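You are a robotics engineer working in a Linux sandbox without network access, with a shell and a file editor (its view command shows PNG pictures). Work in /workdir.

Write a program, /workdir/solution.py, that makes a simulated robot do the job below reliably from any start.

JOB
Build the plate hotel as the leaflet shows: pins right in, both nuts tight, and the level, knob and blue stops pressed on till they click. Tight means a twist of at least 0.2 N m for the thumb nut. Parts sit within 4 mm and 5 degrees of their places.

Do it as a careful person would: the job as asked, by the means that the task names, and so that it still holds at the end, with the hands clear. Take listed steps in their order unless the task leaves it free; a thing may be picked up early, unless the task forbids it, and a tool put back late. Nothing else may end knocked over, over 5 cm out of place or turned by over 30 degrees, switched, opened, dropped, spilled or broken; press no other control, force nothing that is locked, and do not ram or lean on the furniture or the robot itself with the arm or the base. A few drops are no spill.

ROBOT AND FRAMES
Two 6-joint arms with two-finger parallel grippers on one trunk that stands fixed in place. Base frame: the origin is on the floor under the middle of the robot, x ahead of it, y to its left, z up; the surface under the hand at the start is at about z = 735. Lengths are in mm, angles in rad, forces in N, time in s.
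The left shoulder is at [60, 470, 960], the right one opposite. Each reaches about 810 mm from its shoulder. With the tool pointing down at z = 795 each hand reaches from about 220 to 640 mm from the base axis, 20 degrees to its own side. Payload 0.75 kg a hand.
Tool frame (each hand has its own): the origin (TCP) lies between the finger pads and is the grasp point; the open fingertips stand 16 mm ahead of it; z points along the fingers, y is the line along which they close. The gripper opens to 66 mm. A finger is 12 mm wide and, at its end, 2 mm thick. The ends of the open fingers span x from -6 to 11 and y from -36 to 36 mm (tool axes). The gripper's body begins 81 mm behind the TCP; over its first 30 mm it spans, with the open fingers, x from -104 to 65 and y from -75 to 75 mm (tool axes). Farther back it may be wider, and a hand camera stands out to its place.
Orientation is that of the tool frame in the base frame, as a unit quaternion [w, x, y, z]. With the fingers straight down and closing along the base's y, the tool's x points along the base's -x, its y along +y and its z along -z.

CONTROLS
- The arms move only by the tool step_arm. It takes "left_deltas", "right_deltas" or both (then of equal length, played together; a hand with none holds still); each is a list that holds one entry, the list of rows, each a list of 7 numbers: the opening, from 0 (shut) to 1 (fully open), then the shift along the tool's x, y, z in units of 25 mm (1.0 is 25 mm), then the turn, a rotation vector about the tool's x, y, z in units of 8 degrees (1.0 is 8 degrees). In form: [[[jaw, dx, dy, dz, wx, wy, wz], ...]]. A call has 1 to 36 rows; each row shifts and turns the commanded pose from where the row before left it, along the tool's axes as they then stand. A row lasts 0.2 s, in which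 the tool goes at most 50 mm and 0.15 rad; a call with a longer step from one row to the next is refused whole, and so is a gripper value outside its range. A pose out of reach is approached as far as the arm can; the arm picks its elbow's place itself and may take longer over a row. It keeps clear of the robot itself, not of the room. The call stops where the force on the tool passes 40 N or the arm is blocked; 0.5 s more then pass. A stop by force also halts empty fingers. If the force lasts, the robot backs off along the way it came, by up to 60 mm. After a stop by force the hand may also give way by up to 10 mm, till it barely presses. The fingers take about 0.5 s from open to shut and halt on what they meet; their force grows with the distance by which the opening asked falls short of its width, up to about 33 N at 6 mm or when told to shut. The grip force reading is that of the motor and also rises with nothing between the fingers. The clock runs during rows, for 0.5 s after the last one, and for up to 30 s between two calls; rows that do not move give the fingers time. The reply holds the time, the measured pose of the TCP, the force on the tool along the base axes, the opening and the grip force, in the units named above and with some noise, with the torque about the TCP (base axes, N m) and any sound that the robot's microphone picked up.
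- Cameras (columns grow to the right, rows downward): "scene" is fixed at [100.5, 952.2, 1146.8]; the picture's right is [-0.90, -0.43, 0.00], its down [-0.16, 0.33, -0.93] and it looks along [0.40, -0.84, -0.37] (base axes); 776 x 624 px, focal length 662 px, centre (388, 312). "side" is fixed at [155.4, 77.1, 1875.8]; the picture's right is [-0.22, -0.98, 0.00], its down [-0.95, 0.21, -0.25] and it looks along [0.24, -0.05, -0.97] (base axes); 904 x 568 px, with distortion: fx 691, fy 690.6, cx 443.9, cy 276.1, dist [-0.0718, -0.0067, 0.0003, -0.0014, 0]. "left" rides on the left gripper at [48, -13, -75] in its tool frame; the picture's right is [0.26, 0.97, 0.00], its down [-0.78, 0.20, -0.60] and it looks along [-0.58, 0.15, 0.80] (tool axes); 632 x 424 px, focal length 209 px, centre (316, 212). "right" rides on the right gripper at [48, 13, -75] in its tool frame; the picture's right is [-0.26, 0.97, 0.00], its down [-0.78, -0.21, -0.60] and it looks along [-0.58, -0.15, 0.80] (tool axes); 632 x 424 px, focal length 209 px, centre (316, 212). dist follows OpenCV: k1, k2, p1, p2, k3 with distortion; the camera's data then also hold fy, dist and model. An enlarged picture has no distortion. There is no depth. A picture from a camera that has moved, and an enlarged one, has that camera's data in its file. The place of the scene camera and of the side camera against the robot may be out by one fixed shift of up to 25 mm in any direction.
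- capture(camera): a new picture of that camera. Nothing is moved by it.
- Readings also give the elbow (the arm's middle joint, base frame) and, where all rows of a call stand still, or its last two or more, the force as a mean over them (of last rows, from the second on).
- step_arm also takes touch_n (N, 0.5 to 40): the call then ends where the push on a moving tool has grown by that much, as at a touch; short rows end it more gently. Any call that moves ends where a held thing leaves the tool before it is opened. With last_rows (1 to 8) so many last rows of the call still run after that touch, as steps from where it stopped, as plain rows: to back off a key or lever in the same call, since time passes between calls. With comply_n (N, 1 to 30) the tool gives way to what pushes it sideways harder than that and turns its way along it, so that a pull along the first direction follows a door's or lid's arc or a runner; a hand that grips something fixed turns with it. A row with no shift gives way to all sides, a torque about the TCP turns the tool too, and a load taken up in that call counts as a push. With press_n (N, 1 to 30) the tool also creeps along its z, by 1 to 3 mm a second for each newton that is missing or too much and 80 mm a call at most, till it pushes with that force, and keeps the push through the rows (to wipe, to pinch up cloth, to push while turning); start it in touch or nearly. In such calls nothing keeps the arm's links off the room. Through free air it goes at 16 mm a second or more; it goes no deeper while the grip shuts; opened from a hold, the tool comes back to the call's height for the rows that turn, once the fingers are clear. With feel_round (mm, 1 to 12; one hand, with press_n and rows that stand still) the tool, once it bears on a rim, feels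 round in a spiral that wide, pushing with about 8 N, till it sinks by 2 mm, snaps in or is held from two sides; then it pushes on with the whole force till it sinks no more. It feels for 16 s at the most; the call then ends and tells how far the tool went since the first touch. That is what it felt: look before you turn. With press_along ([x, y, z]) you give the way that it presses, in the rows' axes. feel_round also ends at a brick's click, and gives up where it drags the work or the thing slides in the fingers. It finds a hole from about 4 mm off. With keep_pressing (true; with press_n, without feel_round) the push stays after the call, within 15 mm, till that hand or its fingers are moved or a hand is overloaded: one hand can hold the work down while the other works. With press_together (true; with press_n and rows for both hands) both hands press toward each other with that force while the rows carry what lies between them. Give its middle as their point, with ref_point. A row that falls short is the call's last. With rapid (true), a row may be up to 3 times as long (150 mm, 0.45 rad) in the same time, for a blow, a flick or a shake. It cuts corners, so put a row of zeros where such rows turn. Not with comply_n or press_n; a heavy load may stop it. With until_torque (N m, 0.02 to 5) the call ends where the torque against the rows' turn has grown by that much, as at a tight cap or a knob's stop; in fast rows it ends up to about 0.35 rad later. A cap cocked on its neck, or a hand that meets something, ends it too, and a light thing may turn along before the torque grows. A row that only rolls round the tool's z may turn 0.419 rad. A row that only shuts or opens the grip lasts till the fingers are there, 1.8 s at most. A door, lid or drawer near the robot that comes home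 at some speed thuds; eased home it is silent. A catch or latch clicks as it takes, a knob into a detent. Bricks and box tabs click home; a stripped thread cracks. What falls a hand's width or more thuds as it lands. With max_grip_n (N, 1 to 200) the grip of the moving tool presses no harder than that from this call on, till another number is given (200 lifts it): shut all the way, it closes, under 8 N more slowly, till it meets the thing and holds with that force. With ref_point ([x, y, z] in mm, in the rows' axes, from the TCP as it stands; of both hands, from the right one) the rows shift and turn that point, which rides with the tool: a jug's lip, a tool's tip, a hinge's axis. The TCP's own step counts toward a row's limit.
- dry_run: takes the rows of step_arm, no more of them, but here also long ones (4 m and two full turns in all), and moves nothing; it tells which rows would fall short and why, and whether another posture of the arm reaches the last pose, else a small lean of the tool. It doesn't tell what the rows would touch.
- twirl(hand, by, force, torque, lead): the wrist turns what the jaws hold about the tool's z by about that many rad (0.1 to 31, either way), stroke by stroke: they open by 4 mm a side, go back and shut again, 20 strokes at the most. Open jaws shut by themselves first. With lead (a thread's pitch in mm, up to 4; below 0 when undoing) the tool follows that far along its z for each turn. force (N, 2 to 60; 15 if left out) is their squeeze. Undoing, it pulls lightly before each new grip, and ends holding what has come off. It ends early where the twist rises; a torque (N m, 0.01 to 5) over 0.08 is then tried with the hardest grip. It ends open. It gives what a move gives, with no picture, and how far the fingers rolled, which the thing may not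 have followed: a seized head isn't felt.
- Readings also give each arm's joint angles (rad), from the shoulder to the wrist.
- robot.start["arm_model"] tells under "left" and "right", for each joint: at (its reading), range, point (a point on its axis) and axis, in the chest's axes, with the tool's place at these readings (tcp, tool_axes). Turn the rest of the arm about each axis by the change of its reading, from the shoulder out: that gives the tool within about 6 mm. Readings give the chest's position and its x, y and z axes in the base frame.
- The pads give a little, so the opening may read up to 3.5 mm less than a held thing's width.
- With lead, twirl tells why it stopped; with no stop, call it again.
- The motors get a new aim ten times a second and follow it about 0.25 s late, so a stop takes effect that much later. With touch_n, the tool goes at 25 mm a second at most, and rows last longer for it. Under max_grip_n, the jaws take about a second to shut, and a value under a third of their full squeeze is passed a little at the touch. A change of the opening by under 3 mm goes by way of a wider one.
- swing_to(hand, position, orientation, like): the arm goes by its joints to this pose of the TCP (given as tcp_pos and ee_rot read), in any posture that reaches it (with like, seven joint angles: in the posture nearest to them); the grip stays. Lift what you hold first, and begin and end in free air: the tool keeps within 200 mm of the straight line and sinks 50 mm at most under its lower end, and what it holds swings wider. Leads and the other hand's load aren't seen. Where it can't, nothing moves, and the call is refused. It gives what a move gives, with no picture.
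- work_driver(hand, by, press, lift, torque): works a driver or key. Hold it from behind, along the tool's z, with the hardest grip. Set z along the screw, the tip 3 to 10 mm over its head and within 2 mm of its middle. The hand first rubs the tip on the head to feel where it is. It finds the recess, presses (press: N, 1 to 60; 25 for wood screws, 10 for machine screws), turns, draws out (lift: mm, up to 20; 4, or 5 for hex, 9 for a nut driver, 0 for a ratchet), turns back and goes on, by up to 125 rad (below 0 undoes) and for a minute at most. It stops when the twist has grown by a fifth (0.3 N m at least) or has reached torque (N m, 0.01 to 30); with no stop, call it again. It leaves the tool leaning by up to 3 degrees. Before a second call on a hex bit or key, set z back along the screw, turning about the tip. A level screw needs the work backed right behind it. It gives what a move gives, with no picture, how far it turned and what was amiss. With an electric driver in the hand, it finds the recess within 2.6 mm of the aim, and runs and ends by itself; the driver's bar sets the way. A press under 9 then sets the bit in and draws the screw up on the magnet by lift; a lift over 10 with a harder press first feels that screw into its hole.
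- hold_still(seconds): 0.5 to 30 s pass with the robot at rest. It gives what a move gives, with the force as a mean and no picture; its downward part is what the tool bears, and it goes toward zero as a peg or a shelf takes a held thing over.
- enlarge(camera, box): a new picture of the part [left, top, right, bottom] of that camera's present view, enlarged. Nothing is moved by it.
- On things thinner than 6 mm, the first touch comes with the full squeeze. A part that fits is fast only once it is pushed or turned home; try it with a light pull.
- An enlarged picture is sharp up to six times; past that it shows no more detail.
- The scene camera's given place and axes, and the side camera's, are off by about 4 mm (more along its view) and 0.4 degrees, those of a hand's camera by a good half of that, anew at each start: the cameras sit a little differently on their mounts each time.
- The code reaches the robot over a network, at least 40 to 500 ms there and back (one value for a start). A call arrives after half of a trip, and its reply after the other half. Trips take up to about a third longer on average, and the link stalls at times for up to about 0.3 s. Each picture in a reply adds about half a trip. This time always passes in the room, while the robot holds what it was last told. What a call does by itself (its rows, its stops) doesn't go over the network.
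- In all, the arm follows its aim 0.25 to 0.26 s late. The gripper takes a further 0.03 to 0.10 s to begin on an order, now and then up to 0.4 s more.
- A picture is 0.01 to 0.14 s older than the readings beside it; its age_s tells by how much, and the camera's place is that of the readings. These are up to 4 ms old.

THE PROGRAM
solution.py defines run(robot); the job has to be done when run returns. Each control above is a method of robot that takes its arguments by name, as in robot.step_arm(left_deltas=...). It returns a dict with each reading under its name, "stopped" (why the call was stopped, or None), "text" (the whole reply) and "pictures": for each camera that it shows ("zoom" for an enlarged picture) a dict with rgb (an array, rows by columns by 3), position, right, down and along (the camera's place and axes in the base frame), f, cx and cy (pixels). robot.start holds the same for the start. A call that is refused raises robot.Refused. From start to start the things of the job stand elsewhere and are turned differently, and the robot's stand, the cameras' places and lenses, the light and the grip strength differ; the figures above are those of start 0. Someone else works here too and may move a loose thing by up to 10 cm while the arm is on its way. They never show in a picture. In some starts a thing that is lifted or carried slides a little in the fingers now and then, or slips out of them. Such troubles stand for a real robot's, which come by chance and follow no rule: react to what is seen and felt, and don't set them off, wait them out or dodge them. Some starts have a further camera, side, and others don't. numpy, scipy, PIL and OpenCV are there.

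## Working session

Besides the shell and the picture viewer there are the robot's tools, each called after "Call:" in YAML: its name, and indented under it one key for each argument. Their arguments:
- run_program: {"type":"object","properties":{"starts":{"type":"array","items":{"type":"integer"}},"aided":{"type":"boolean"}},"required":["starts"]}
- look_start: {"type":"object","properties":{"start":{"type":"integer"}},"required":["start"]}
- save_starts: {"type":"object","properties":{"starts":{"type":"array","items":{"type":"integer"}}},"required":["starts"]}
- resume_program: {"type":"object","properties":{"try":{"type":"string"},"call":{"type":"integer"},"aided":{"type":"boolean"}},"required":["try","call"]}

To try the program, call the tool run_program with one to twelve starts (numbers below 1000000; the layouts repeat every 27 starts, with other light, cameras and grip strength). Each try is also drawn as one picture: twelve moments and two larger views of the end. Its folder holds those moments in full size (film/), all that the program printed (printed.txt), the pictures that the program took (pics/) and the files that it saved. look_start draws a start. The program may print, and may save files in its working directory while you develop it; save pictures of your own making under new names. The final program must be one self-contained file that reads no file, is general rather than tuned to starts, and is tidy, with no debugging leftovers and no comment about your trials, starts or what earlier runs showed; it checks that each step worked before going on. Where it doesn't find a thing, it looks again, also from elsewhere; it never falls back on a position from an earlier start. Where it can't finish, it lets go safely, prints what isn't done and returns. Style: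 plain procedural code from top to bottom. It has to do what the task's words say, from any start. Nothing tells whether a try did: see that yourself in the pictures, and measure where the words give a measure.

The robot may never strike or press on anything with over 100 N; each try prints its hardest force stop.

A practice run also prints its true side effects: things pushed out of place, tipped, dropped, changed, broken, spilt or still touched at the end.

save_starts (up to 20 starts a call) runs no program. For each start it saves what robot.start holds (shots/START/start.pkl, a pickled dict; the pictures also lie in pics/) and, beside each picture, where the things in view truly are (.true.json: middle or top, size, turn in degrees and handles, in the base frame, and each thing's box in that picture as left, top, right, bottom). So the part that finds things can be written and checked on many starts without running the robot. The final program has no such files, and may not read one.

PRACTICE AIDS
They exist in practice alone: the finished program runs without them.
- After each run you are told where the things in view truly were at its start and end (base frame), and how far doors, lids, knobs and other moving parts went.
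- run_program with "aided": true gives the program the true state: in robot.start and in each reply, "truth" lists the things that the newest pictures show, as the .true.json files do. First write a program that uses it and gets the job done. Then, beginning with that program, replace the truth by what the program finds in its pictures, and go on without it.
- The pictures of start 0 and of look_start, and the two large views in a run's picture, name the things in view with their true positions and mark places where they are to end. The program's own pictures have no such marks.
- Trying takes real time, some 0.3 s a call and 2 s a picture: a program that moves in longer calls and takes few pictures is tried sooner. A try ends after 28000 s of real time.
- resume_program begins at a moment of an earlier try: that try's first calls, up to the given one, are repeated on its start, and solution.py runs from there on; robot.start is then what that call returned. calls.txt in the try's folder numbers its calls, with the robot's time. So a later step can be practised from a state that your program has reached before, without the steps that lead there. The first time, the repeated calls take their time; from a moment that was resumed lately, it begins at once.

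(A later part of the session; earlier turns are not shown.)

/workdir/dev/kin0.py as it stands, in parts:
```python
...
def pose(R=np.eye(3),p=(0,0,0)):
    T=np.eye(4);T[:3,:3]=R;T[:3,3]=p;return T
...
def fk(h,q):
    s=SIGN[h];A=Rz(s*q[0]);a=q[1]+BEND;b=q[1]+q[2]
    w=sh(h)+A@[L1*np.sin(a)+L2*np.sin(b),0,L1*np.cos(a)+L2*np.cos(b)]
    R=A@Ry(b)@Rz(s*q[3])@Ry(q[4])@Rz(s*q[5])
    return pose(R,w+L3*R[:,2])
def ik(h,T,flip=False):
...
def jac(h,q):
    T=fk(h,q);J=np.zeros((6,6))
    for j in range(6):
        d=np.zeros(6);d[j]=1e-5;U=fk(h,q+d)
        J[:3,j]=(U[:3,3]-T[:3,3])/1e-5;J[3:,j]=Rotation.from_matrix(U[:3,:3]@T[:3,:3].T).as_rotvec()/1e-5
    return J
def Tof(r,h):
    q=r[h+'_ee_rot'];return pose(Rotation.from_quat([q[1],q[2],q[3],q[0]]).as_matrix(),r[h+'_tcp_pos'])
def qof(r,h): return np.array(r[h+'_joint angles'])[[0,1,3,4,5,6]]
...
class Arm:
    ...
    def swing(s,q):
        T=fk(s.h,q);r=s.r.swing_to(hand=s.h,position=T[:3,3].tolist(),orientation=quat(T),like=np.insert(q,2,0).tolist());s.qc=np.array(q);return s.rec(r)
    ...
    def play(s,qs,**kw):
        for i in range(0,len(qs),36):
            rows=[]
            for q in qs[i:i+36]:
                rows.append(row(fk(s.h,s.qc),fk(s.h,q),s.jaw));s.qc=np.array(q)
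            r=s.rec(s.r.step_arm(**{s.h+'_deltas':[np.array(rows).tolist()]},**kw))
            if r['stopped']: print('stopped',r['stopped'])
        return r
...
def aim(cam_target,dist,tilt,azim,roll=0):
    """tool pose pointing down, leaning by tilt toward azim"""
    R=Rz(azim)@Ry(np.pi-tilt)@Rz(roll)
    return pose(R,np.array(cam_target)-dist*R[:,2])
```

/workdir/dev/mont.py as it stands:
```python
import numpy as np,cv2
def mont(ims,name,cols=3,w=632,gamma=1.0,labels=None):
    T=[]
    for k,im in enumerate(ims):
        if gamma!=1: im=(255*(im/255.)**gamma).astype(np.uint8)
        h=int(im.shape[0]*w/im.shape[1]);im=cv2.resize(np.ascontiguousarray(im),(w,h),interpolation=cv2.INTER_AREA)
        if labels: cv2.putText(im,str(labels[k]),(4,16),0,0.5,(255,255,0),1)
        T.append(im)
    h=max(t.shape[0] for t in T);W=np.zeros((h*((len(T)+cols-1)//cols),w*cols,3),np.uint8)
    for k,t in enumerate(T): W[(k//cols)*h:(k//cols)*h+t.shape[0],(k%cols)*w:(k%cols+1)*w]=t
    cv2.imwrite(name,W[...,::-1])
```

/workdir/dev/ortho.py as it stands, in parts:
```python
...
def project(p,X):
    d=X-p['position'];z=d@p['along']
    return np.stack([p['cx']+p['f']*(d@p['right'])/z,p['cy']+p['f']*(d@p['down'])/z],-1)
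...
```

View /workdir/v/a.png

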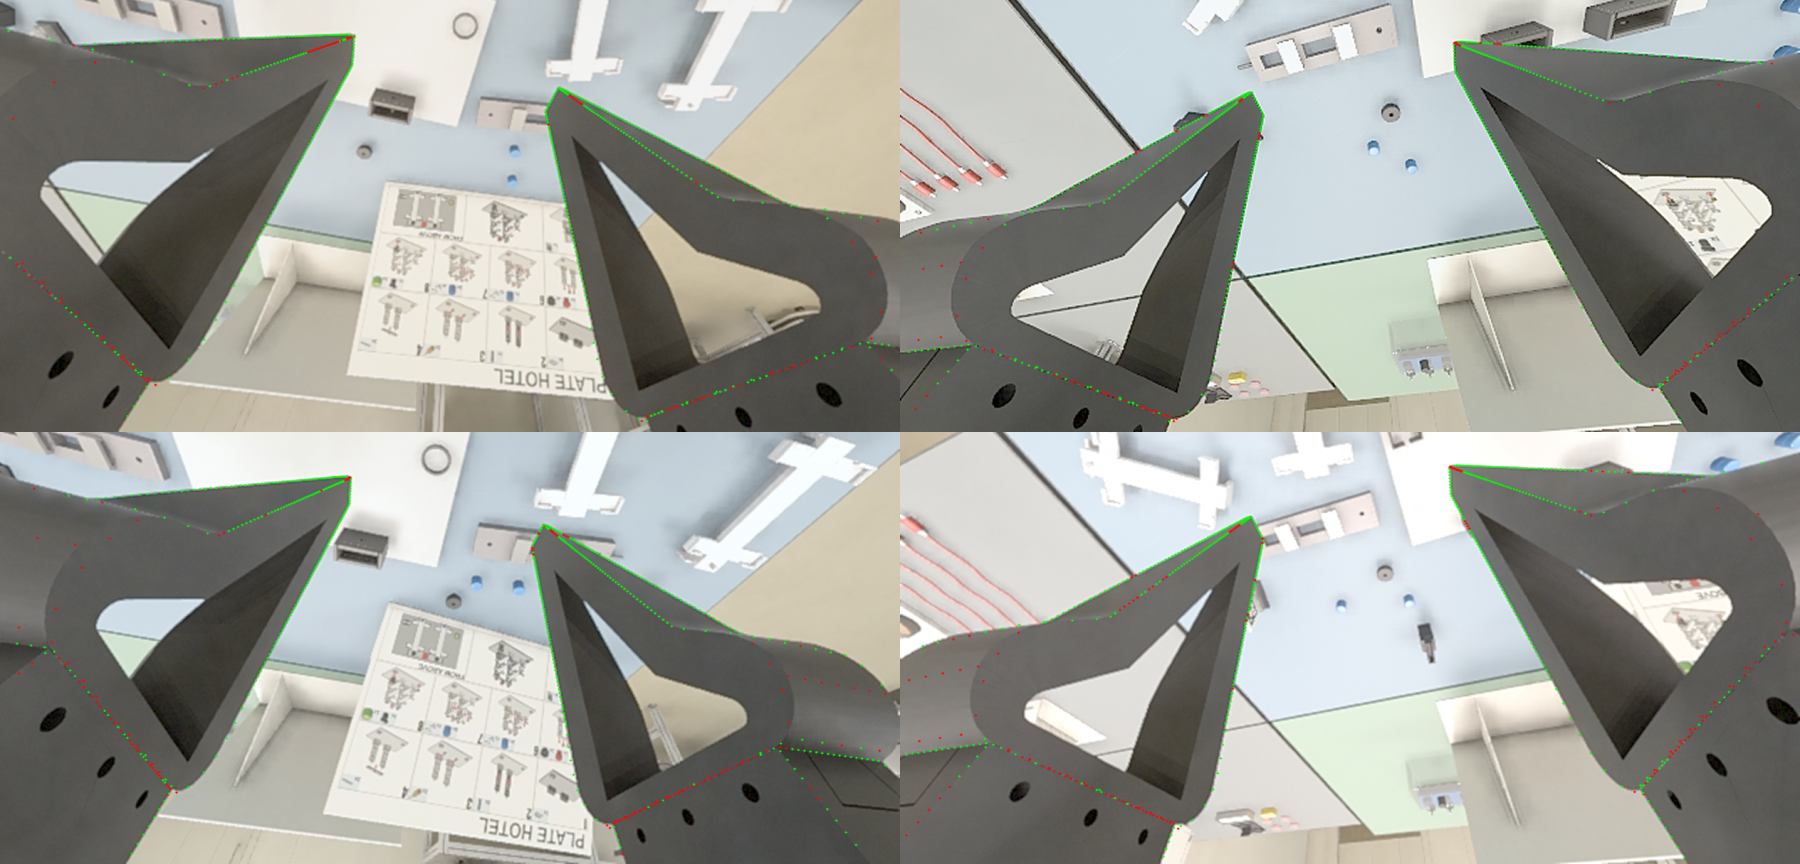

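```bash
cd /workdir && cat > /tmp/k.py <<'E'
import sys,pickle;sys.path.insert(0,'dev')
from kin0 import *
np.set_printoptions(precision=1,suppress=True,linewidth=200)
for s in(3,4,5,6):
  out=pickle.load(open(f'runs/006_start{s}/log.pkl','rb'))
  for h in('left','right'):
    L=np.array([qc-ik(h,Tof(r,h)) for qc,r in out[h]])[1:].reshape(6,9,6)*1000
    if s==3 and h=='left':
        for j in range(6): print(j,L[j,:,j])
    up=np.array([L[j,[0,8],j].mean() for j in range(6)]);dn=np.array([L[j,[3,4,5,6],j].mean() for j in range(6)])
    print(s,h,'band',(up-dn)/2,'bias',(up+dn)/2)
out,pics=pickle.load(open('runs/009_start3/log.pkl','rb'))
h='right'
for qc,r in out[h][5:]:
    q=ik(h,Tof(r,h));J=jac(h,q);F=r.get(h+'_mean force',r[h+'_force'])
    tau=J[:3].T@F/1000+J[3:].T@r[h+'_moment'];print((qc-q)*1000,(-tau).round(2).tolist())
E
python /tmp/k.py
```

```text
0 [ 3.1 -1.  -4.9 -2.5 -2.3 -1.4 -4.1  2.9  4.2]
1 [ -3.9 -24.1 -28.4 -28.5 -24.2 -26.3 -23.3   1.4  -2.9]
2 [ -5.   -8.7 -12.8 -14.5 -12.9 -11.6 -14.4   0.2  -0.3]
3 [ 0.8 -0.4 -5.3  0.6 -4.6 -8.8 -6.2  6.2 -0.3]
4 [-0.9 -3.4  1.1 -7.  -3.1 -8.5 -6.2  1.5 -1.9]
5 [-3.3 -1.8 -3.6 -5.9  0.6  0.2 -3.7 -5.5  5.5]
3 left band [ 3.1 11.1  5.4  2.5  2.4  1.6] bias [  0.5 -14.5  -8.   -2.2  -3.8  -0.5]
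3 right band [ 1.5 12.   6.2  7.1  1.7  7.7] bias [ -1.3 -16.   -6.1   1.6  -1.3   1. ]
4 left band [0.4 9.5 6.8 4.5 4.  4.4] bias [ -2.5 -17.1  -5.4  -0.6  -0.1   1.2]
4 right band [ 2.3 12.5  6.2  1.3  2.6  4.3] bias [  3.9 -16.5  -9.4  -2.4  -4.2   2.1]
5 left band [ 1.6 12.5  5.4  4.9  4.9  4. ] bias [  0.9 -14.3  -3.9   0.8   0.5  -0.7]
5 right band [ 2.5 12.   7.8  4.1  3.7 -3.1] bias [  1.1 -15.9  -6.5  -2.   -1.   -0.7]
6 left band [2.2 9.9 7.7 0.9 2.9 3. ] bias [ -1.2 -15.3  -6.2  -2.4  -5.3  -1.3]
6 right band [ 0.1 13.   5.4  4.1  5.   2.5] bias [ -1.2 -15.8  -7.6  -1.2  -4.3  -0.7]
[ 1.2 -9.1 -8.3 -3.2  0.7  2.7] [0.09, 0.39, 0.11, 0.03, -0.05, 0.01]
[ 1.4 -2.6 -6.9  2.4 -1.1 -3.1] [0.11, 0.74, 0.56, 0.02, 0.09, -0.01]
[ 1.1 -5.5 -8.9  6.7  1.2 -9. ] [0.0, 0.85, 0.27, -0.02, -0.05, -0.0]
[  1.1  -3.4 -10.5   7.5   0.8 -10. ] [0.14, 1.08, 0.22, 0.0, -0.16, -0.03]
[  2.2   5.1 -12.2   1.7  -0.9  -2.4] [0.16, 3.61, 0.65, 0.05, -0.45, 0.0]
[ 2.2 11.4 -9.8  2.  -5.1 -4.5] [0.03, 6.5, 1.0, -0.01, -0.81, -0.04]
[ 1.1 16.5 -5.7  5.8 -8.5 -3.1] [0.14, 8.39, 1.08, 0.12, -1.08, 0.06]
[ 1.9 23.9 -5.2  2.3 -8.9  1.3] [-0.15, 9.8, 1.67, 0.05, -1.06, 0.04]
[ 1.  30.6 -5.3  5.5 -9.4 -4.1] [0.18, 10.89, 1.8, 0.07, -1.17, 0.02]
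[ 0.9 21.4 -3.6  6.1 -1.9 -4.8] [-0.11, 9.52, 1.67, 0.07, -0.86, 0.05]
[ 1.1 12.5 -1.6  4.1  3.2 -3. ] [-0.11, 7.58, 2.38, 0.04, 0.0, 0.01]
[1.5 3.4 0.9 1.2 8.  1.5] [-0.1, 5.26, 2.78, 0.04, 0.75, 0.01]
[ 2.2 -4.2  1.1 -1.9 13.5  6.4] [0.08, 4.23, 3.38, 0.11, 1.28, 0.01]
[  1.2 -12.2   4.3   1.4   6.5   2.3] [0.18, 3.29, 3.24, 0.09, 1.37, 0.01]
[  1.6 -24.4  -0.5  -1.7   6.4   6.2] [-0.14, 1.25, 2.36, 0.06, 1.21, 0.04]
[  0.9 -22.2  -4.7   3.1   7.2   0.8] [-0.03, 0.78, 1.86, 0.04, 1.03, 0.0]
[  1.1 -21.3  -6.    1.1   5.7   2.5] [0.03, 0.35, 1.27, 0.06, 0.76, 0.03]
[  1.3 -20.4  -7.2  -0.8   4.3   4.3] [0.02, 0.1, 0.92, 0.0, 0.59, -0.01]
[  0.7 -29.9 -19.1  -1.8   8.7   3.3] [0.84, -0.65, -0.07, 0.24, 0.19, 0.01]
[  0.5  -1.7 -20.9   9.6   1.6  -0.5] [-0.27, -0.12, -0.95, 0.09, -0.83, 0.01]
[  0.9  -1.6 -12.6   5.2   1.7  -6.7] [-0.12, 0.8, 0.5, -0.07, 0.03, 0.02]
[  0.9  -5.4 -14.    2.8  -1.8  -0.8] [-0.01, 0.77, -0.6, 0.18, -0.38, -0.06]
[  0.8 -12.4 -14.4  -0.1   4.5   3.9] [-0.17, -0.45, -1.23, 0.24, -0.34, -0.04]
[  1.6 -20.9 -11.6  -3.9   6.1  10. ] [-0.5, -1.64, -0.76, 0.1, 0.35, 0.03]
[  0.7 -28.  -10.7  -2.6  11.2  11. ] [-0.39, -2.8, -0.29, 0.01, 1.17, 0.0]
[  0.1 -35.5 -10.9   0.4  10.4   1.5] [-0.09, -3.67, -0.44, 0.12, 1.29, -0.03]
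[ -0.5 -43.4 -10.2   5.6  11.3  -1.6] [0.08, -3.76, -0.09, 0.19, 1.76, -0.03]
[  0.  -26.6  -8.5  10.3  -5.9 -11.8] [0.04, -3.29, -1.59, 0.42, -0.04, -0.05]
[  5.9 -36.1   7.3   5.2   0.1  -8.1] [0.68, 0.5, 2.83, -0.23, 2.06, 0.01]
[  9.5 -38.2  10.3   4.4   8.3 -10.2] [1.09, -0.08, 3.68, -0.23, 3.06, -0.06]
[ 19.2 -36.1   6.9   5.4  12.3 -20.2] [1.91, -0.53, 3.77, -0.15, 3.43, -0.18]
[ 29.2 -36.9   6.2   1.6  16.1 -22.4] [2.58, -0.29, 3.95, -0.09, 3.39, -0.21]
[ 46.4 -34.5   2.6   1.9  19.2 -35.5] [3.59, -0.29, 3.98, -0.12, 3.42, -0.4]
[ 62.1 -34.5   3.6   8.2  19.5 -51. ] [4.42, -0.8, 3.85, -0.05, 3.56, -0.47]
[ 75.5 -33.    1.    8.8  22.2 -59.5] [5.67, -1.09, 3.31, 0.26, 3.44, -0.5]
[ 81.7 -34.6   4.    6.5  18.3 -57.8] [5.73, -0.88, 3.52, 0.1, 3.37, -0.52]
[ 80.7 -36.3   6.1   7.7  10.4 -11.7] [5.69, -1.09, 2.8, 0.42, 2.86, -0.21]
[ 78.8 -34.8   3.2   8.4   6.3  39.5] [5.53, -0.91, 2.06, 0.89, 1.92, 0.32]
[ 72.6 -34.8   2.8  22.9   0.7  73.6] [5.32, -1.18, 1.14, 1.17, 1.31, 0.66]
[ 69.5 -33.3   0.6   4.4  -8.9 134. ] [4.77, -0.92, 0.23, 1.39, 0.11, 1.09]
[ 64.  -31.2  -4.2  -8.4  -6.2 186. ] [4.4, 0.08, 0.61, 1.6, -0.09, 1.35]
[ 62.5  -8.1  -7.9   6.1 -20.4 171.2] [4.06, 2.82, -1.74, 1.54, -1.72, 1.36]
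[41.2 -8.8 -6.7  5.8  0.9 13.8] [3.37, 1.14, -0.11, 0.43, -0.24, 0.14]
```

```bash
cd /workdir && cat > /tmp/k.py <<'E'
import sys,pickle;sys.path.insert(0,'dev')
from kin0 import *
np.set_printoptions(precision=1,suppress=True,linewidth=200)
out,pics=pickle.load(open('runs/009_start3/log.pkl','rb'))
for h in('left','right'):
  q0=out[h][0][0]
  for k,(qc,r) in enumerate(out[h][1:6]):
    p=[x for x in pics if x[0]==h][k];C=[pose(np.array([z['right'],z['down'],z['along']]).T,z['position']) for z in p[4:6]]
    if k==0: C0=C[0];T0=Tof(r,h)
    print(r[h+'_tcp_pos'],r[h+'_elbow'],(qof(r,h)-q0)*1000,Rotation.from_matrix((Tof(r,h)@np.linalg.inv(T0))[:3,:3]).as_rotvec()*1000,[(Rotation.from_matrix((c@np.linalg.inv(C0))[:3,:3]).as_rotvec()*1000).round(1).tolist()+c[:3,3].tolist() for c in C])
E
python /tmp/k.py
```

```text
[436.4, 21.3, 792.3] [229.9, 266.9, 1110.8] [ 2.4  7.2 12.3  5.5  5.8 -0.3] [ 0. -0. -0.] [[0.0, -0.0, 0.0, 380.9, 57.3, 852.8], [-0.1, -0.0, 0.0, 380.9, 57.3, 852.8]]
[438.2, 21.0, 792.6] [229.9, 266.9, 1110.8] [ 2.4  9.2 12.3 -1.5  0.8  1.7] [-0.9 -8.5 -1.9] [[0.4, -8.2, -1.9, 382.1, 57.2, 852.6], [0.4, -8.2, -1.9, 382.1, 57.2, 852.6]]
[438.5, 21.1, 792.6] [229.9, 266.9, 1110.8] [ 2.4  9.2 10.3 -3.5  0.8  1.7] [ 0.9 -9.2 -1.7] [[1.1, -9.4, -2.6, 382.3, 57.2, 852.5], [1.1, -9.4, -2.6, 382.3, 57.2, 852.5]]
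[437.7, 20.5, 792.9] [229.9, 266.9, 1110.8] [ 2.4  9.2  7.3  3.5  5.8 -1.3] [ 0.5 -4.8 -2.1] [[0.3, -4.3, -3.4, 382.0, 56.7, 853.2], [0.3, -4.3, -3.4, 382.0, 56.7, 853.2]]
[438.0, 20.4, 793.0] [227.8, 263.0, 1114.7] [ 2.4 11.2  5.3  1.5  7.8 -1.3] [ 0.5 -4.8 -2.1] [[0.6, -4.6, -3.7, 382.3, 56.6, 853.4], [0.6, -4.6, -3.8, 382.3, 56.6, 853.4]]
[424.5, -57.9, 806.9] [208.6, -297.4, 1162.3] [-1.6  8.   0.3  1.1  8.1  3.9] [ 0.  0. -0.] [[0.0, 0.0, -0.0, 368.2, -105.7, 857.5], [-0.1, 0.0, 0.1, 368.1, -105.7, 857.5]]
[423.9, -58.4, 805.0] [208.6, -297.4, 1162.3] [-1.6  9.   7.3  1.1 -2.9 -3.1] [-0.4 -3.   8.7] [[0.8, -3.3, 6.7, 367.6, -106.5, 855.5], [0.8, -3.3, 6.7, 367.6, -106.5, 855.4]]
[423.0, -58.7, 804.6] [208.6, -297.4, 1162.3] [-1.6  9.   7.3  6.1  1.1 -7.1] [-1.8  0.7  7.1] [[-0.9, 1.1, 6.7, 367.0, -106.5, 855.4], [-0.9, 1.1, 6.7, 367.0, -106.5, 855.4]]
[423.1, -58.7, 804.4] [208.6, -297.4, 1162.3] [-1.6  9.   7.3  4.1 -0.9 -5.1] [-1.8  0.7  7.1] [[-1.1, 0.9, 6.8, 367.1, -106.5, 855.2], [-1.1, 0.9, 6.8, 367.0, -106.5, 855.1]]
[423.0, -58.8, 804.2] [208.6, -297.4, 1162.3] [-1.6  9.   7.3  4.1 -0.9 -5.1] [-1.8  0.7  7.1] [[-1.6, 0.8, 7.0, 367.0, -106.6, 854.9], [-1.6, 0.9, 7.0, 367.0, -106.6, 854.9]]
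```

```bash
cd /workdir && python - <<'E'
s=open('dev/kin0.py').read()+'''
def run(robot):
    h='right';a=Arm(robot,h);out=[]
    T0=aim([450,-100,880],0,0.5,0.8)
    r=a.swing(ik(h,T0))
    def rec(tag,r): out.append((tag,a.qc.copy(),{k:v for k,v in r.items() if k!='pictures'}))
    for k in range(6): rec('hold',robot.hold_still(seconds=0.5))
    for k in range(10): rec('zero1',a.play([a.qc]))
    for k in range(8): rec('zero5',a.play([a.qc]*5))
    for k in range(6): rec('other',robot.step_arm(left_deltas=[[[1,0,0,0,0,0,0]]]))
    for k in range(24): rec('down',a.play([ik(h,pose(p=[0,0,-k-1.])@T0)]))
    for k in range(24): rec('side',a.play([ik(h,pose(p=[-0.35*k,0.35*k,-24.])@T0)]))
    for k in range(5):
        a.play([ik(h,pose(p=[0,0,z])@T0) for z in(0,10,20)]);rec('again',a.play([ik(h,pose(p=[0,0,z])@T0) for z in(10,0,-10,-15,-20,-20)]))
    for k in range(5):
        a.play([ik(h,pose(p=[0,0,z])@T0) for z in(0,10,20)]);rec('touch',a.play([ik(h,pose(p=[0,0,z])@T0) for z in(10,0,-10,-15,-20,-20)],touch_n=20))
    pickle.dump(out,open('log.pkl','wb'))
'''
open('solution.py','w').write(s)
E
```

```text
(no output)
```

Call:
run_program:
  starts: [3]

```text
start 3: the program ran to its end; ended at 103 s after 99 calls; force stops 0; side effects: none; picture: runs/011_start3/film.png
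truly, at the start (base frame, mm): hotel foot middle [455.0, -30.0, 762.0], turned -90.0 degrees; slotted upright middle [485.0, 281.0, 747.0], turned 6.0 degrees; locking pin middle [278.0, 101.0, 743.0], turned -68.0 degrees; plate nest middle [334.0, 262.0, 755.0], turned -82.0 degrees; plate nest middle [365.0, 478.0, 755.0], turned 88.0 degrees; slotted upright middle [478.0, -333.0, 747.0], turned 178.0 degrees; locking pin middle [270.0, -159.0, 743.0], turned -100.0 degrees; plate nest middle [324.0, -268.0, 755.0], turned -100.0 degrees; plate nest middle [344.0, -476.0, 755.0], turned -36.0 degrees; tie bar middle [272.0, -45.0, 746.0], turned -109.0 degrees; target post middle [743.0, -216.0, 764.0], turned -5.0 degrees; camera target middle [568.0, -467.0, 771.0], turned -13.0 degrees; thumb nut middle [621.0, 176.0, 744.0], turned -64.0 degrees; plate stop middle [574.0, 201.0, 744.0], turned -4.0 degrees; plate stop middle [565.0, 267.0, 744.0], turned -21.0 degrees; thumb nut middle [590.0, -247.0, 744.0], turned 53.0 degrees
truly, at the end (base frame, mm): hotel foot middle [455.0, -30.0, 762.0], turned -90.0 degrees; slotted upright middle [485.0, 281.0, 747.0], turned 6.0 degrees; locking pin middle [278.0, 101.0, 743.0], turned -68.0 degrees; plate nest middle [334.0, 262.0, 755.0], turned -82.0 degrees; plate nest middle [365.0, 478.0, 755.0], turned 88.0 degrees; slotted upright middle [478.0, -333.0, 747.0], turned 178.0 degrees; locking pin middle [270.0, -159.0, 743.0], turned -100.0 degrees; plate nest middle [324.0, -268.0, 755.0], turned -100.0 degrees; plate nest middle [344.0, -476.0, 755.0], turned -36.0 degrees; tie bar middle [272.0, -45.0, 746.0], turned -109.0 degrees; target post middle [743.0, -216.0, 764.0], turned -5.0 degrees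; camera target middle [568.0, -467.0, 771.0], turned -13.0 degrees; thumb nut middle [621.0, 176.0, 744.0], turned -64.0 degrees; plate stop middle [574.0, 201.0, 744.0], turned -4.0 degrees; plate stop middle [565.0, 267.0, 744.0], turned -21.0 degrees; thumb nut middle [590.0, -247.0, 744.0], turned 53.0 degrees
```

```bash
cd /workdir && cat > /tmp/k.py <<'E'
import sys,pickle;sys.path.insert(0,'dev')
from kin0 import *
np.set_printoptions(precision=1,suppress=True,linewidth=200,floatmode='fixed')
out=pickle.load(open(sys.argv[1]+'/log.pkl','rb'));h='right'
for tag,qc,r in out:
    print(tag,r['clock'],np.array(r[h+'_tcp_pos'])-fk(h,qc)[:3,3],(qc-ik(h,Tof(r,h)))*1000,(qc-qof(r,h))*1000)
E
python /tmp/k.py runs/011_start3
```

```text
hold 3.1 [-0.1 -2.2 -4.4] [ 2.0 -6.0 -3.3  4.3  0.1 -7.4] [ 3.2 -6.5 -3.0  3.9 -1.0 -7.9]
hold 4.2 [-0.4 -2.4 -4.6] [ 1.9 -5.3 -5.3  4.3  1.3 -7.5] [ 1.2 -6.5 -3.0  3.9 -1.0 -7.9]
hold 5.2 [-0.5 -2.5 -4.8] [ 2.2 -5.9 -4.4  2.9 -0.8 -6.2] [ 1.2 -6.5 -3.0  3.9 -1.0 -7.9]
hold 6.3 [-0.6 -2.5 -5.1] [ 2.1 -6.2 -5.1  2.9  0.2 -6.4] [ 1.2 -6.5 -5.0  3.9 -1.0 -5.9]
hold 7.4 [-0.6 -2.7 -5.4] [ 2.4 -6.3 -6.0  2.6  1.2 -5.7] [ 1.2 -6.5 -5.0  3.9 -1.0 -5.9]
hold 8.4 [-0.7 -2.8 -5.6] [ 2.4 -6.2 -6.9  2.5  2.0 -5.6] [ 1.2 -7.5 -5.0  3.9 -1.0 -5.9]
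zero1 9.2 [-0.8 -2.8 -5.8] [ 2.3 -6.4 -7.5  2.6  2.7 -5.8] [ 1.2 -7.5 -5.0  3.9 -1.0 -5.9]
zero1 10.0 [-0.8 -2.8 -5.9] [ 2.6 -7.2 -5.8  1.2  0.0 -4.6] [ 1.2 -7.5 -5.0  3.9 -1.0 -5.9]
zero1 10.7 [-1.0 -2.6 -6.0] [ 1.9 -7.3 -6.0  1.7  0.4 -5.6] [ 1.2 -7.5 -5.0  1.9  1.0 -5.9]
zero1 11.5 [-1.0 -2.7 -6.1] [ 2.1 -7.3 -6.4  1.6  0.8 -5.3] [ 1.2 -7.5 -5.0  1.9  1.0 -5.9]
zero1 12.3 [-1.1 -2.7 -6.2] [ 1.9 -7.2 -6.9  1.7  1.2 -5.5] [ 1.2 -7.5 -7.0  1.9  1.0 -5.9]
zero1 13.0 [-1.1 -2.7 -6.4] [ 1.9 -7.6 -7.1  1.6  1.7 -5.5] [ 1.2 -7.5 -7.0  1.9  1.0 -5.9]
zero1 13.8 [-1.2 -2.7 -6.5] [ 1.8 -7.5 -7.5  1.7  2.1 -5.7] [ 1.2 -7.5 -7.0  1.9  1.0 -5.9]
zero1 14.6 [-1.1 -2.7 -6.5] [ 1.9 -7.7 -7.2  1.6  2.0 -5.5] [ 1.2 -7.5 -7.0  1.9  1.0 -5.9]
zero1 15.3 [-1.2 -2.7 -6.6] [ 1.8 -7.7 -7.6  1.7  2.4 -5.7] [ 1.2 -7.5 -7.0  1.9  1.0 -5.9]
zero1 16.1 [-1.2 -2.7 -6.7] [ 1.3 -8.7 -5.4  4.6 -1.3 -8.4] [ 1.2 -7.5 -7.0  1.9  1.0 -5.9]
zero5 17.7 [-1.3 -2.8 -6.9] [ 1.3 -8.6 -6.2  4.6 -0.5 -8.3] [ 1.2 -9.5 -7.0  1.9  1.0 -5.9]
zero5 19.2 [-1.4 -2.8 -7.3] [ 1.1 -9.1 -7.0  4.6  0.8 -8.5] [ 1.2 -9.5 -7.0  1.9  1.0 -5.9]
zero5 20.8 [-1.5 -2.8 -7.5] [ 1.0 -9.2 -7.5  4.7  1.4 -8.7] [ 1.2 -9.5 -7.0  1.9  1.0 -5.9]
zero5 22.4 [-1.5 -2.8 -7.7] [ 1.0 -9.6 -7.7  4.7  2.0 -8.6] [ 1.2 -9.5 -7.0  1.9  1.0 -5.9]
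zero5 24.0 [-1.6 -2.8 -7.8] [ 0.8 -9.5 -8.2  4.8  2.4 -8.8] [ 1.2 -9.5 -7.0  1.9  1.0 -5.9]
zero5 25.6 [-1.7 -2.9 -7.8] [ 1.1 -9.9 -6.7  3.9 -1.0 -8.8] [ 1.2 -9.5 -9.0  1.9  1.0 -5.9]
zero5 27.1 [-1.7 -2.9 -7.9] [  1.1 -10.1  -6.8   3.9  -0.7  -8.8] [ 1.2 -9.5 -9.0  1.9  1.0 -5.9]
zero5 28.7 [-1.8 -2.9 -8.1] [  0.9 -10.2  -7.4   4.0   0.0  -9.0] [ 1.2 -9.5 -9.0  1.9  1.0 -5.9]
other 29.5 [-1.8 -2.9 -8.1] [  0.9 -10.2  -7.4   4.0   0.0  -9.0] [  1.2 -11.5  -9.0   1.9   1.0  -5.9]
other 30.2 [-1.8 -2.9 -8.2] [  0.9 -10.4  -7.5   4.0   0.3  -9.0] [  1.2 -11.5  -9.0   1.9   1.0  -5.9]
other 31.0 [-1.8 -2.9 -8.2] [  0.9 -10.4  -7.5   4.0   0.3  -9.0] [  1.2 -11.5  -9.0   1.9   1.0  -5.9]
other 31.8 [-1.8 -2.9 -8.3] [  0.9 -10.6  -7.6   3.9   0.5  -9.0] [  1.2 -11.5  -9.0   1.9   1.0  -5.9]
other 32.5 [-1.9 -2.9 -8.3] [  0.7 -10.4  -7.9   4.1   0.7  -9.2] [  1.2 -11.5  -9.0   1.9   1.0  -5.9]
other 33.3 [-1.9 -2.8 -8.3] [  0.6 -10.6  -7.6   4.2   0.6  -9.5] [  1.2 -11.5  -9.0   1.9   1.0  -5.9]
down 34.1 [-1.9 -2.8 -7.4] [ 1.4 -8.9 -7.3  0.1 -0.9 -5.7] [ 1.2 -9.8 -8.0  2.1 -1.6 -6.1]
down 34.9 [-1.8 -2.7 -6.4] [  0.6  -7.8  -5.0   4.6  -4.8 -10.0] [ 1.2 -8.1 -6.9  2.3 -3.3 -6.4]
down 35.6 [-1.5 -2.5 -5.3] [  0.5  -6.2  -4.3   5.7  -4.9 -10.1] [ 1.2 -6.5 -5.9  2.5 -4.0 -6.6]
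down 36.4 [-1.2 -2.3 -4.7] [ 0.8 -4.8 -6.0  4.2 -0.3 -8.6] [ 1.2 -4.8 -4.9  2.7 -2.7 -6.8]
down 37.2 [-1.1 -2.2 -4.2] [ 0.8 -4.3 -4.8  4.3 -1.9 -8.7] [ 1.2 -5.1 -4.9  2.9 -4.4 -7.1]
down 37.9 [-1.1 -1.8 -4.6] [ 0.1 -5.8 -3.8  4.9 -1.4 -9.8] [ 1.2 -6.4 -3.9  3.1 -1.0 -7.3]
down 38.7 [-0.9 -2.0 -4.5] [ 1.1 -6.3 -1.9  3.0 -4.7 -7.5] [ 1.2 -6.7 -3.0  3.3 -3.7 -7.6]
down 39.5 [-0.8 -2.0 -4.1] [ 0.9 -5.2 -2.9  4.3 -3.0 -8.7] [ 1.2 -5.0 -2.0  3.6 -3.4 -7.8]
down 40.2 [-1.2 -2.2 -4.3] [  0.1  -3.7  -7.0   7.0   1.8 -13.2] [ 1.2 -5.3 -7.0  3.8 -1.0 -8.1]
down 41.0 [-1.2 -2.1 -4.9] [ -0.0  -5.0  -7.2   7.1   3.2 -13.4] [ 1.2 -6.6 -6.1  4.0  0.3 -8.3]
down 41.8 [-1.3 -1.9 -4.4] [ 1.1 -4.7 -5.3 -0.9 -0.2 -1.8] [ 1.2 -4.9 -5.2  3.2 -0.3 -3.6]
down 42.5 [-1.1 -2.0 -4.3] [ 1.6 -4.8 -4.8 -1.4 -0.7 -1.0] [ 1.2 -5.1 -4.3  3.4 -2.0 -5.9]
down 43.3 [-1.4 -1.8 -4.5] [ 0.8 -4.9 -5.3 -0.7  0.1 -2.3] [ 1.2 -4.4 -4.3  3.7 -0.6 -4.1]
down 44.1 [-1.3 -1.7 -4.9] [ 0.8 -6.1 -5.0 -0.7  0.8 -2.3] [ 1.2 -6.7 -3.4  1.9 -0.3 -4.4]
down 44.8 [-1.3 -1.8 -4.2] [ 1.0 -4.7 -4.7 -0.7 -0.9 -2.1] [ 1.2 -4.9 -2.6  2.1 -2.9 -4.7]
down 45.6 [-1.1 -1.8 -4.2] [ 1.3 -5.1 -3.9 -1.0 -1.2 -1.6] [ 1.2 -5.1 -3.7  2.4 -1.5 -4.9]
down 46.4 [-1.2 -1.9 -4.6] [ 1.3 -5.4 -4.9 -1.2  0.1 -1.5] [ 1.2 -4.4 -4.8  2.6 -1.2 -5.2]
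down 47.1 [-1.1 -2.0 -4.6] [ 1.6 -5.5 -4.8 -1.5  0.1 -0.9] [ 1.2 -4.6 -4.0  2.8 -1.8 -5.5]
down 47.9 [-1.1 -2.0 -4.9] [ 1.6 -6.1 -5.0 -1.6  0.8 -0.8] [ 1.2 -6.8 -5.1  3.1 -0.4 -3.7]
down 48.7 [-1.0 -1.8 -4.8] [ 1.4 -6.5 -3.9 -1.3  0.1 -1.2] [ 1.2 -6.0 -4.3  3.3 -0.0 -4.0]
down 49.5 [-0.9 -1.9 -4.9] [ 0.6 -6.3 -5.0  4.6  2.3 -6.5] [ 1.2 -6.2 -4.5  3.6  1.4 -4.3]
down 50.3 [-1.4 -2.4 -5.3] [ 0.7 -5.2 -8.6  4.3  4.8 -6.1] [ 1.2 -4.4 -7.7  3.8  1.7 -4.6]
down 51.1 [-1.6 -2.2 -5.6] [ 0.3 -6.3 -7.2  3.4  2.7 -5.8] [ 1.2 -6.6 -6.9  4.1  1.1 -4.9]
down 51.9 [-1.5 -2.5 -5.1] [ 1.0 -5.0 -7.4  2.9  1.6 -4.8] [ 1.2 -4.8 -7.1  4.3  0.5 -5.1]
side 52.6 [-1.6 -2.5 -5.2] [ 0.8 -5.0 -7.8  3.0  2.0 -5.0] [ 0.2 -5.8 -7.1  4.3  0.5 -5.1]
side 53.4 [-1.2 -2.9 -5.4] [ 2.1 -5.3 -8.2  1.6  2.6 -2.7] [ 1.3 -5.8 -7.0  3.2  0.5 -3.1]
side 54.2 [-1.2 -3.0 -5.6] [ 2.3 -5.6 -8.4  1.4  3.1 -2.3] [ 2.5 -5.9 -6.9  2.0  0.4 -1.1]
side 55.0 [-1.0 -3.2 -5.6] [ 2.3 -6.3 -6.0  4.6 -1.5 -5.7] [ 3.6 -5.9 -6.9  0.9  0.3  0.8]
side 55.7 [-1.0 -3.3 -5.8] [ 3.3 -6.5 -6.7 -0.4  0.1 -0.8] [ 2.7 -6.0 -6.8 -0.3  1.2  0.8]
side 56.5 [-1.0 -3.5 -5.9] [ 3.5 -6.3 -7.5 -0.7  0.6 -0.4] [ 3.8 -6.0 -6.7  0.6  1.1  0.8]
side 57.3 [-1.1 -3.4 -6.1] [ 3.3 -6.7 -7.6 -0.6  1.1 -0.6] [ 2.9 -6.0 -6.6 -0.6  1.1 -0.2]
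side 58.0 [-1.2 -3.0 -6.3] [ 2.5 -7.4 -7.2  0.2  1.4 -2.0] [ 2.1 -6.1 -6.6 -0.7  1.0 -0.2]
side 58.8 [-1.3 -3.0 -6.4] [ 2.3 -7.6 -7.2  0.3  1.7 -2.3] [ 2.2 -8.1 -6.5  0.1  0.9 -1.2]
side 59.6 [-1.3 -2.9 -6.3] [ 2.2 -7.4 -7.2  0.5  1.4 -2.6] [ 3.3 -8.2 -6.4  1.0  0.9 -1.1]
side 60.4 [-1.1 -3.4 -6.4] [ 3.3 -7.2 -7.9 -0.7  1.9 -0.5] [ 4.4 -8.2 -6.4 -0.2  0.8  0.9]
side 61.1 [-1.3 -3.3 -6.7] [ 2.8 -7.4 -8.8 -0.4  3.0 -1.2] [ 3.5 -8.2 -8.3  0.7  0.7 -1.1]
side 61.9 [-1.3 -3.4 -6.9] [ 3.0 -7.8 -9.0 -0.6  3.5 -0.9] [ 2.7 -8.2 -8.3 -0.5  0.7 -0.1]
side 62.6 [-1.1 -3.8 -7.0] [ 4.1 -8.2 -8.0 -3.1  1.1  2.1] [ 3.8 -8.3 -8.2 -0.6  0.6  1.9]
side 63.4 [-1.5 -3.3 -7.1] [ 2.8 -8.5 -7.8 -1.8  1.3 -0.2] [ 2.9 -8.3 -8.2  0.2  0.6 -2.1]
side 64.2 [-1.4 -3.5 -7.3] [ 2.3 -8.9 -7.7  2.6  0.9 -4.1] [ 3.0 -8.3 -8.1  1.1  0.5 -1.1]
side 65.0 [-1.6 -3.5 -7.5] [ 2.2 -8.9 -8.5  2.7  1.7 -4.3] [ 2.1 -8.4 -8.1  1.9  0.5 -1.1]
side 65.7 [-1.6 -3.7 -7.6] [ 2.5 -8.9 -8.9  2.3  2.1 -3.7] [ 3.3 -8.4 -8.1  0.8  0.4  0.9]
side 66.5 [-1.9 -3.1 -7.6] [ 1.0 -9.2 -8.3  3.7  1.9 -6.3] [ 0.4 -8.4 -8.0  2.6  2.4 -2.1]
side 67.3 [-1.7 -3.4 -7.6] [ 1.8 -9.2 -8.2  2.9  1.8 -4.8] [  1.5 -10.4  -8.0   1.5   2.3  -2.1]
side 68.1 [-1.3 -3.7 -7.7] [ 2.9 -9.4 -8.3  1.7  2.0 -2.8] [  2.6 -10.4  -7.9   0.3   2.3  -0.1]
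side 68.8 [-1.8 -3.4 -8.0] [ 1.7 -9.8 -8.9  2.9  3.0 -5.0] [  2.7 -10.5  -7.9   3.1   2.3  -3.1]
side 69.6 [-1.4 -3.7 -8.1] [  2.8 -10.0  -8.9   1.8   3.2  -3.0] [  1.9 -10.5  -7.9   2.0   2.2  -1.1]
side 70.4 [-1.1 -4.1 -8.2] [  3.7 -10.0  -9.3   0.8   3.6  -1.2] [  3.0 -10.5  -7.9   0.8   2.2   0.9]
again 73.3 [-2.0 -0.7 -4.8] [-1.8 -6.6 -3.6  0.9 -0.1 -4.2] [-1.8 -6.0 -4.3  3.3 -0.0 -4.0]
again 76.2 [-2.7 -1.6 -5.0] [-1.3 -3.9 -9.2  0.3  2.7 -3.2] [-1.8 -5.0 -7.3  3.3 -0.0 -4.0]
again 79.2 [-1.9 -1.2 -4.6] [ -2.1  -5.0  -6.0   7.3   2.2 -11.2] [-1.8 -5.0 -5.3  5.3 -0.0 -8.0]
again 82.2 [-2.4 -1.3 -4.1] [-1.4 -3.4 -6.4  0.6 -0.5 -3.6] [-1.8 -3.0 -7.3  3.3 -0.0 -6.0]
again 85.1 [-1.8 -1.1 -4.7] [-1.9 -5.7 -5.2  6.2  1.8 -8.3] [-1.8 -6.0 -4.3  5.3 -0.0 -8.0]
touch 88.7 [-2.3 -1.5 -4.4] [-0.9 -3.8 -7.0  0.0  0.4 -2.6] [-1.8 -3.0 -7.3  3.3  2.0 -6.0]
touch 92.2 [-2.0 -1.3 -5.0] [-1.1 -5.3 -7.4  1.3  4.2 -3.7] [-1.8 -5.0 -5.3  3.3  2.0 -4.0]
touch 95.7 [-1.8 -1.3 -4.1] [-0.6 -4.5 -4.5  0.8 -1.1 -5.0] [-1.8 -5.0 -4.3  5.3 -2.0 -8.0]
touch 99.3 [-1.5 -1.3 -4.3] [-0.2 -5.5 -3.6  0.4 -1.1 -4.1] [-1.8 -5.0 -4.3  5.3 -2.0 -8.0]
touch 102.8 [-1.8 -1.2 -4.8] [-0.8 -6.0 -4.7  0.9  0.6 -5.1] [-1.8 -6.0 -4.3  5.3 -0.0 -8.0]
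```

```bash
cd /workdir && cat > /tmp/c.py <<'E'
import sys,pickle;sys.path.insert(0,'dev')
import numpy as np,cv2
from mont import mont
ims=[];lab=[]
for s in range(2,28):
    st=pickle.load(open(f'shots/{s}/start.pkl','rb'));h=['left','right'][s%2]
    ims.append(st['pictures'][h]['rgb'][:250,60:570]);lab.append(s)
mont(ims[:24],'v/a.png',cols=4,w=500,labels=lab)
E
python /tmp/c.py
```

```text
(no output)
```

View /workdir/v/a.png

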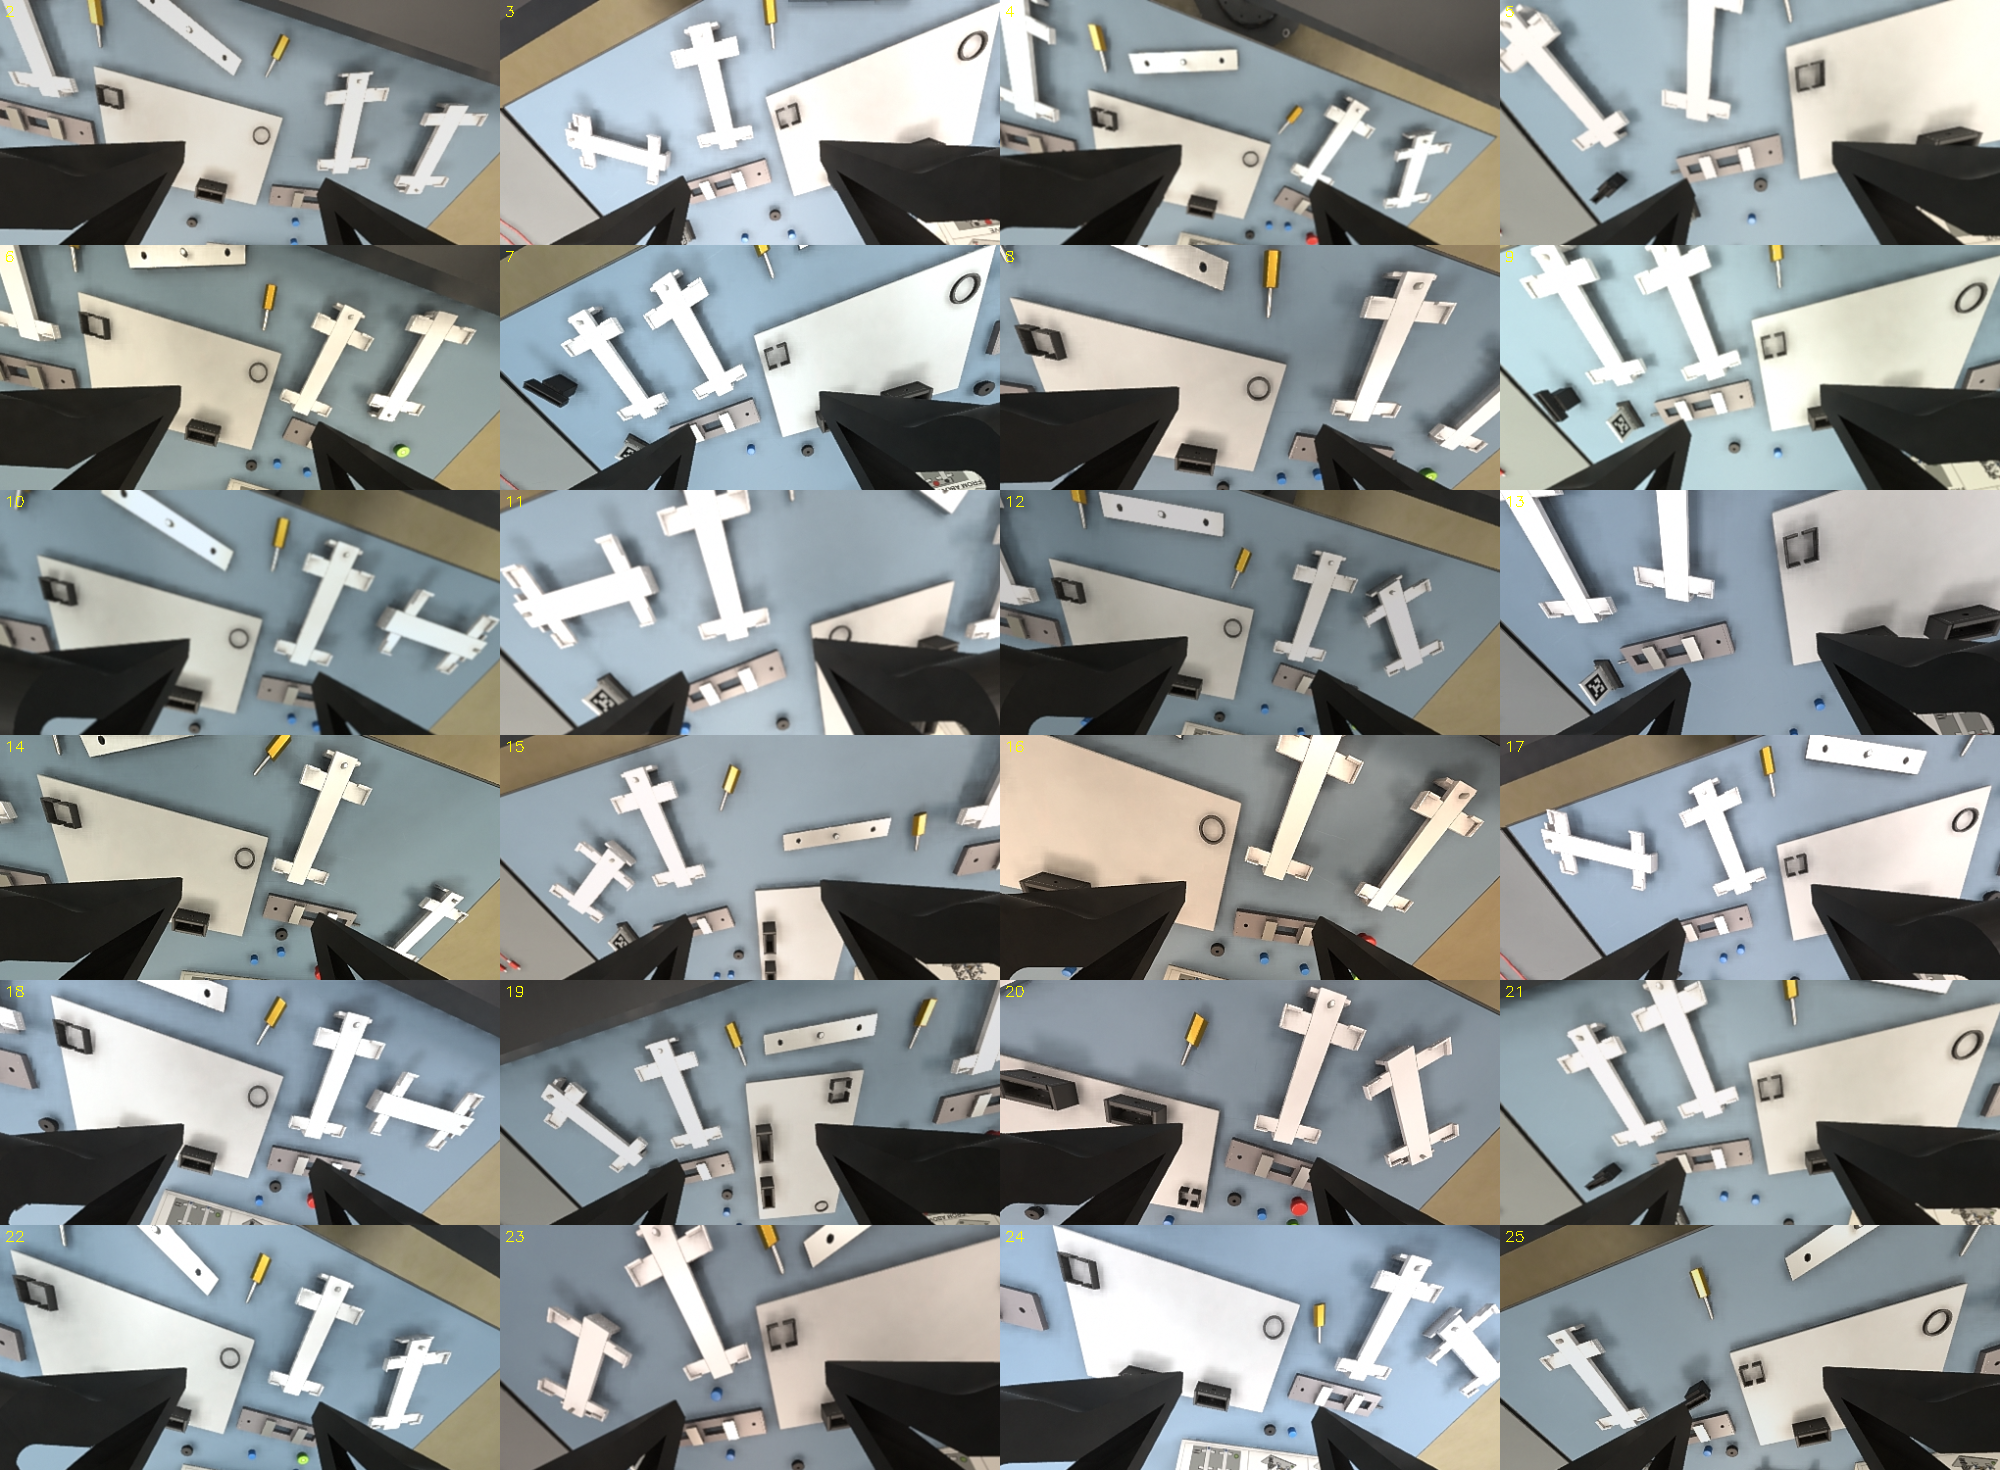

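```bash
cd /workdir && cat > /tmp/l.py <<'E'
import sys,pickle;sys.path.insert(0,'dev')
import numpy as np,cv2
import ortho as O
ims=[]
for s in(3,13):
  st=pickle.load(open(f'shots/{s}/start.pkl','rb'))
  for c in('scene','side'):
    if c not in st['pictures']: continue
    p=st['pictures'][c];im=(255*(p['rgb']/255.)**0.6).astype(np.uint8).copy()
    for z,col in((790,(255,0,0)),(830,(0,255,0))):
        P=O.project(p,np.array([[170,y,z] for y in np.arange(-660,661,20.)]+[[60+100*np.cos(a),470+100*np.sin(a),z] for a in np.arange(0,6.3,.2)]))
        for u in P:
            if np.abs(u).max()<3000: cv2.circle(im,(int(u[0]),int(u[1])),1,col,-1)
    ims.append(np.pad(im,((0,640-im.shape[0]),(0,940-im.shape[1]),(0,0))) if im.shape[0]<=640 and im.shape[1]<=940 else cv2.resize(im,(940,640)))
    print(s,c,im.shape,p['position'])
from mont import mont
mont(ims,'v/a.png',cols=2,w=940)
E
python /tmp/l.py
```

```text
3 scene (624, 776, 3) [  17.4 1268.3 1256.3]
3 side (568, 904, 3) [ 102.7  122.1 1902.5]
13 scene (624, 776, 3) [ 160.4  893.7 1125.5]
13 side (568, 904, 3) [   2.3  257.9 2159.9]
```

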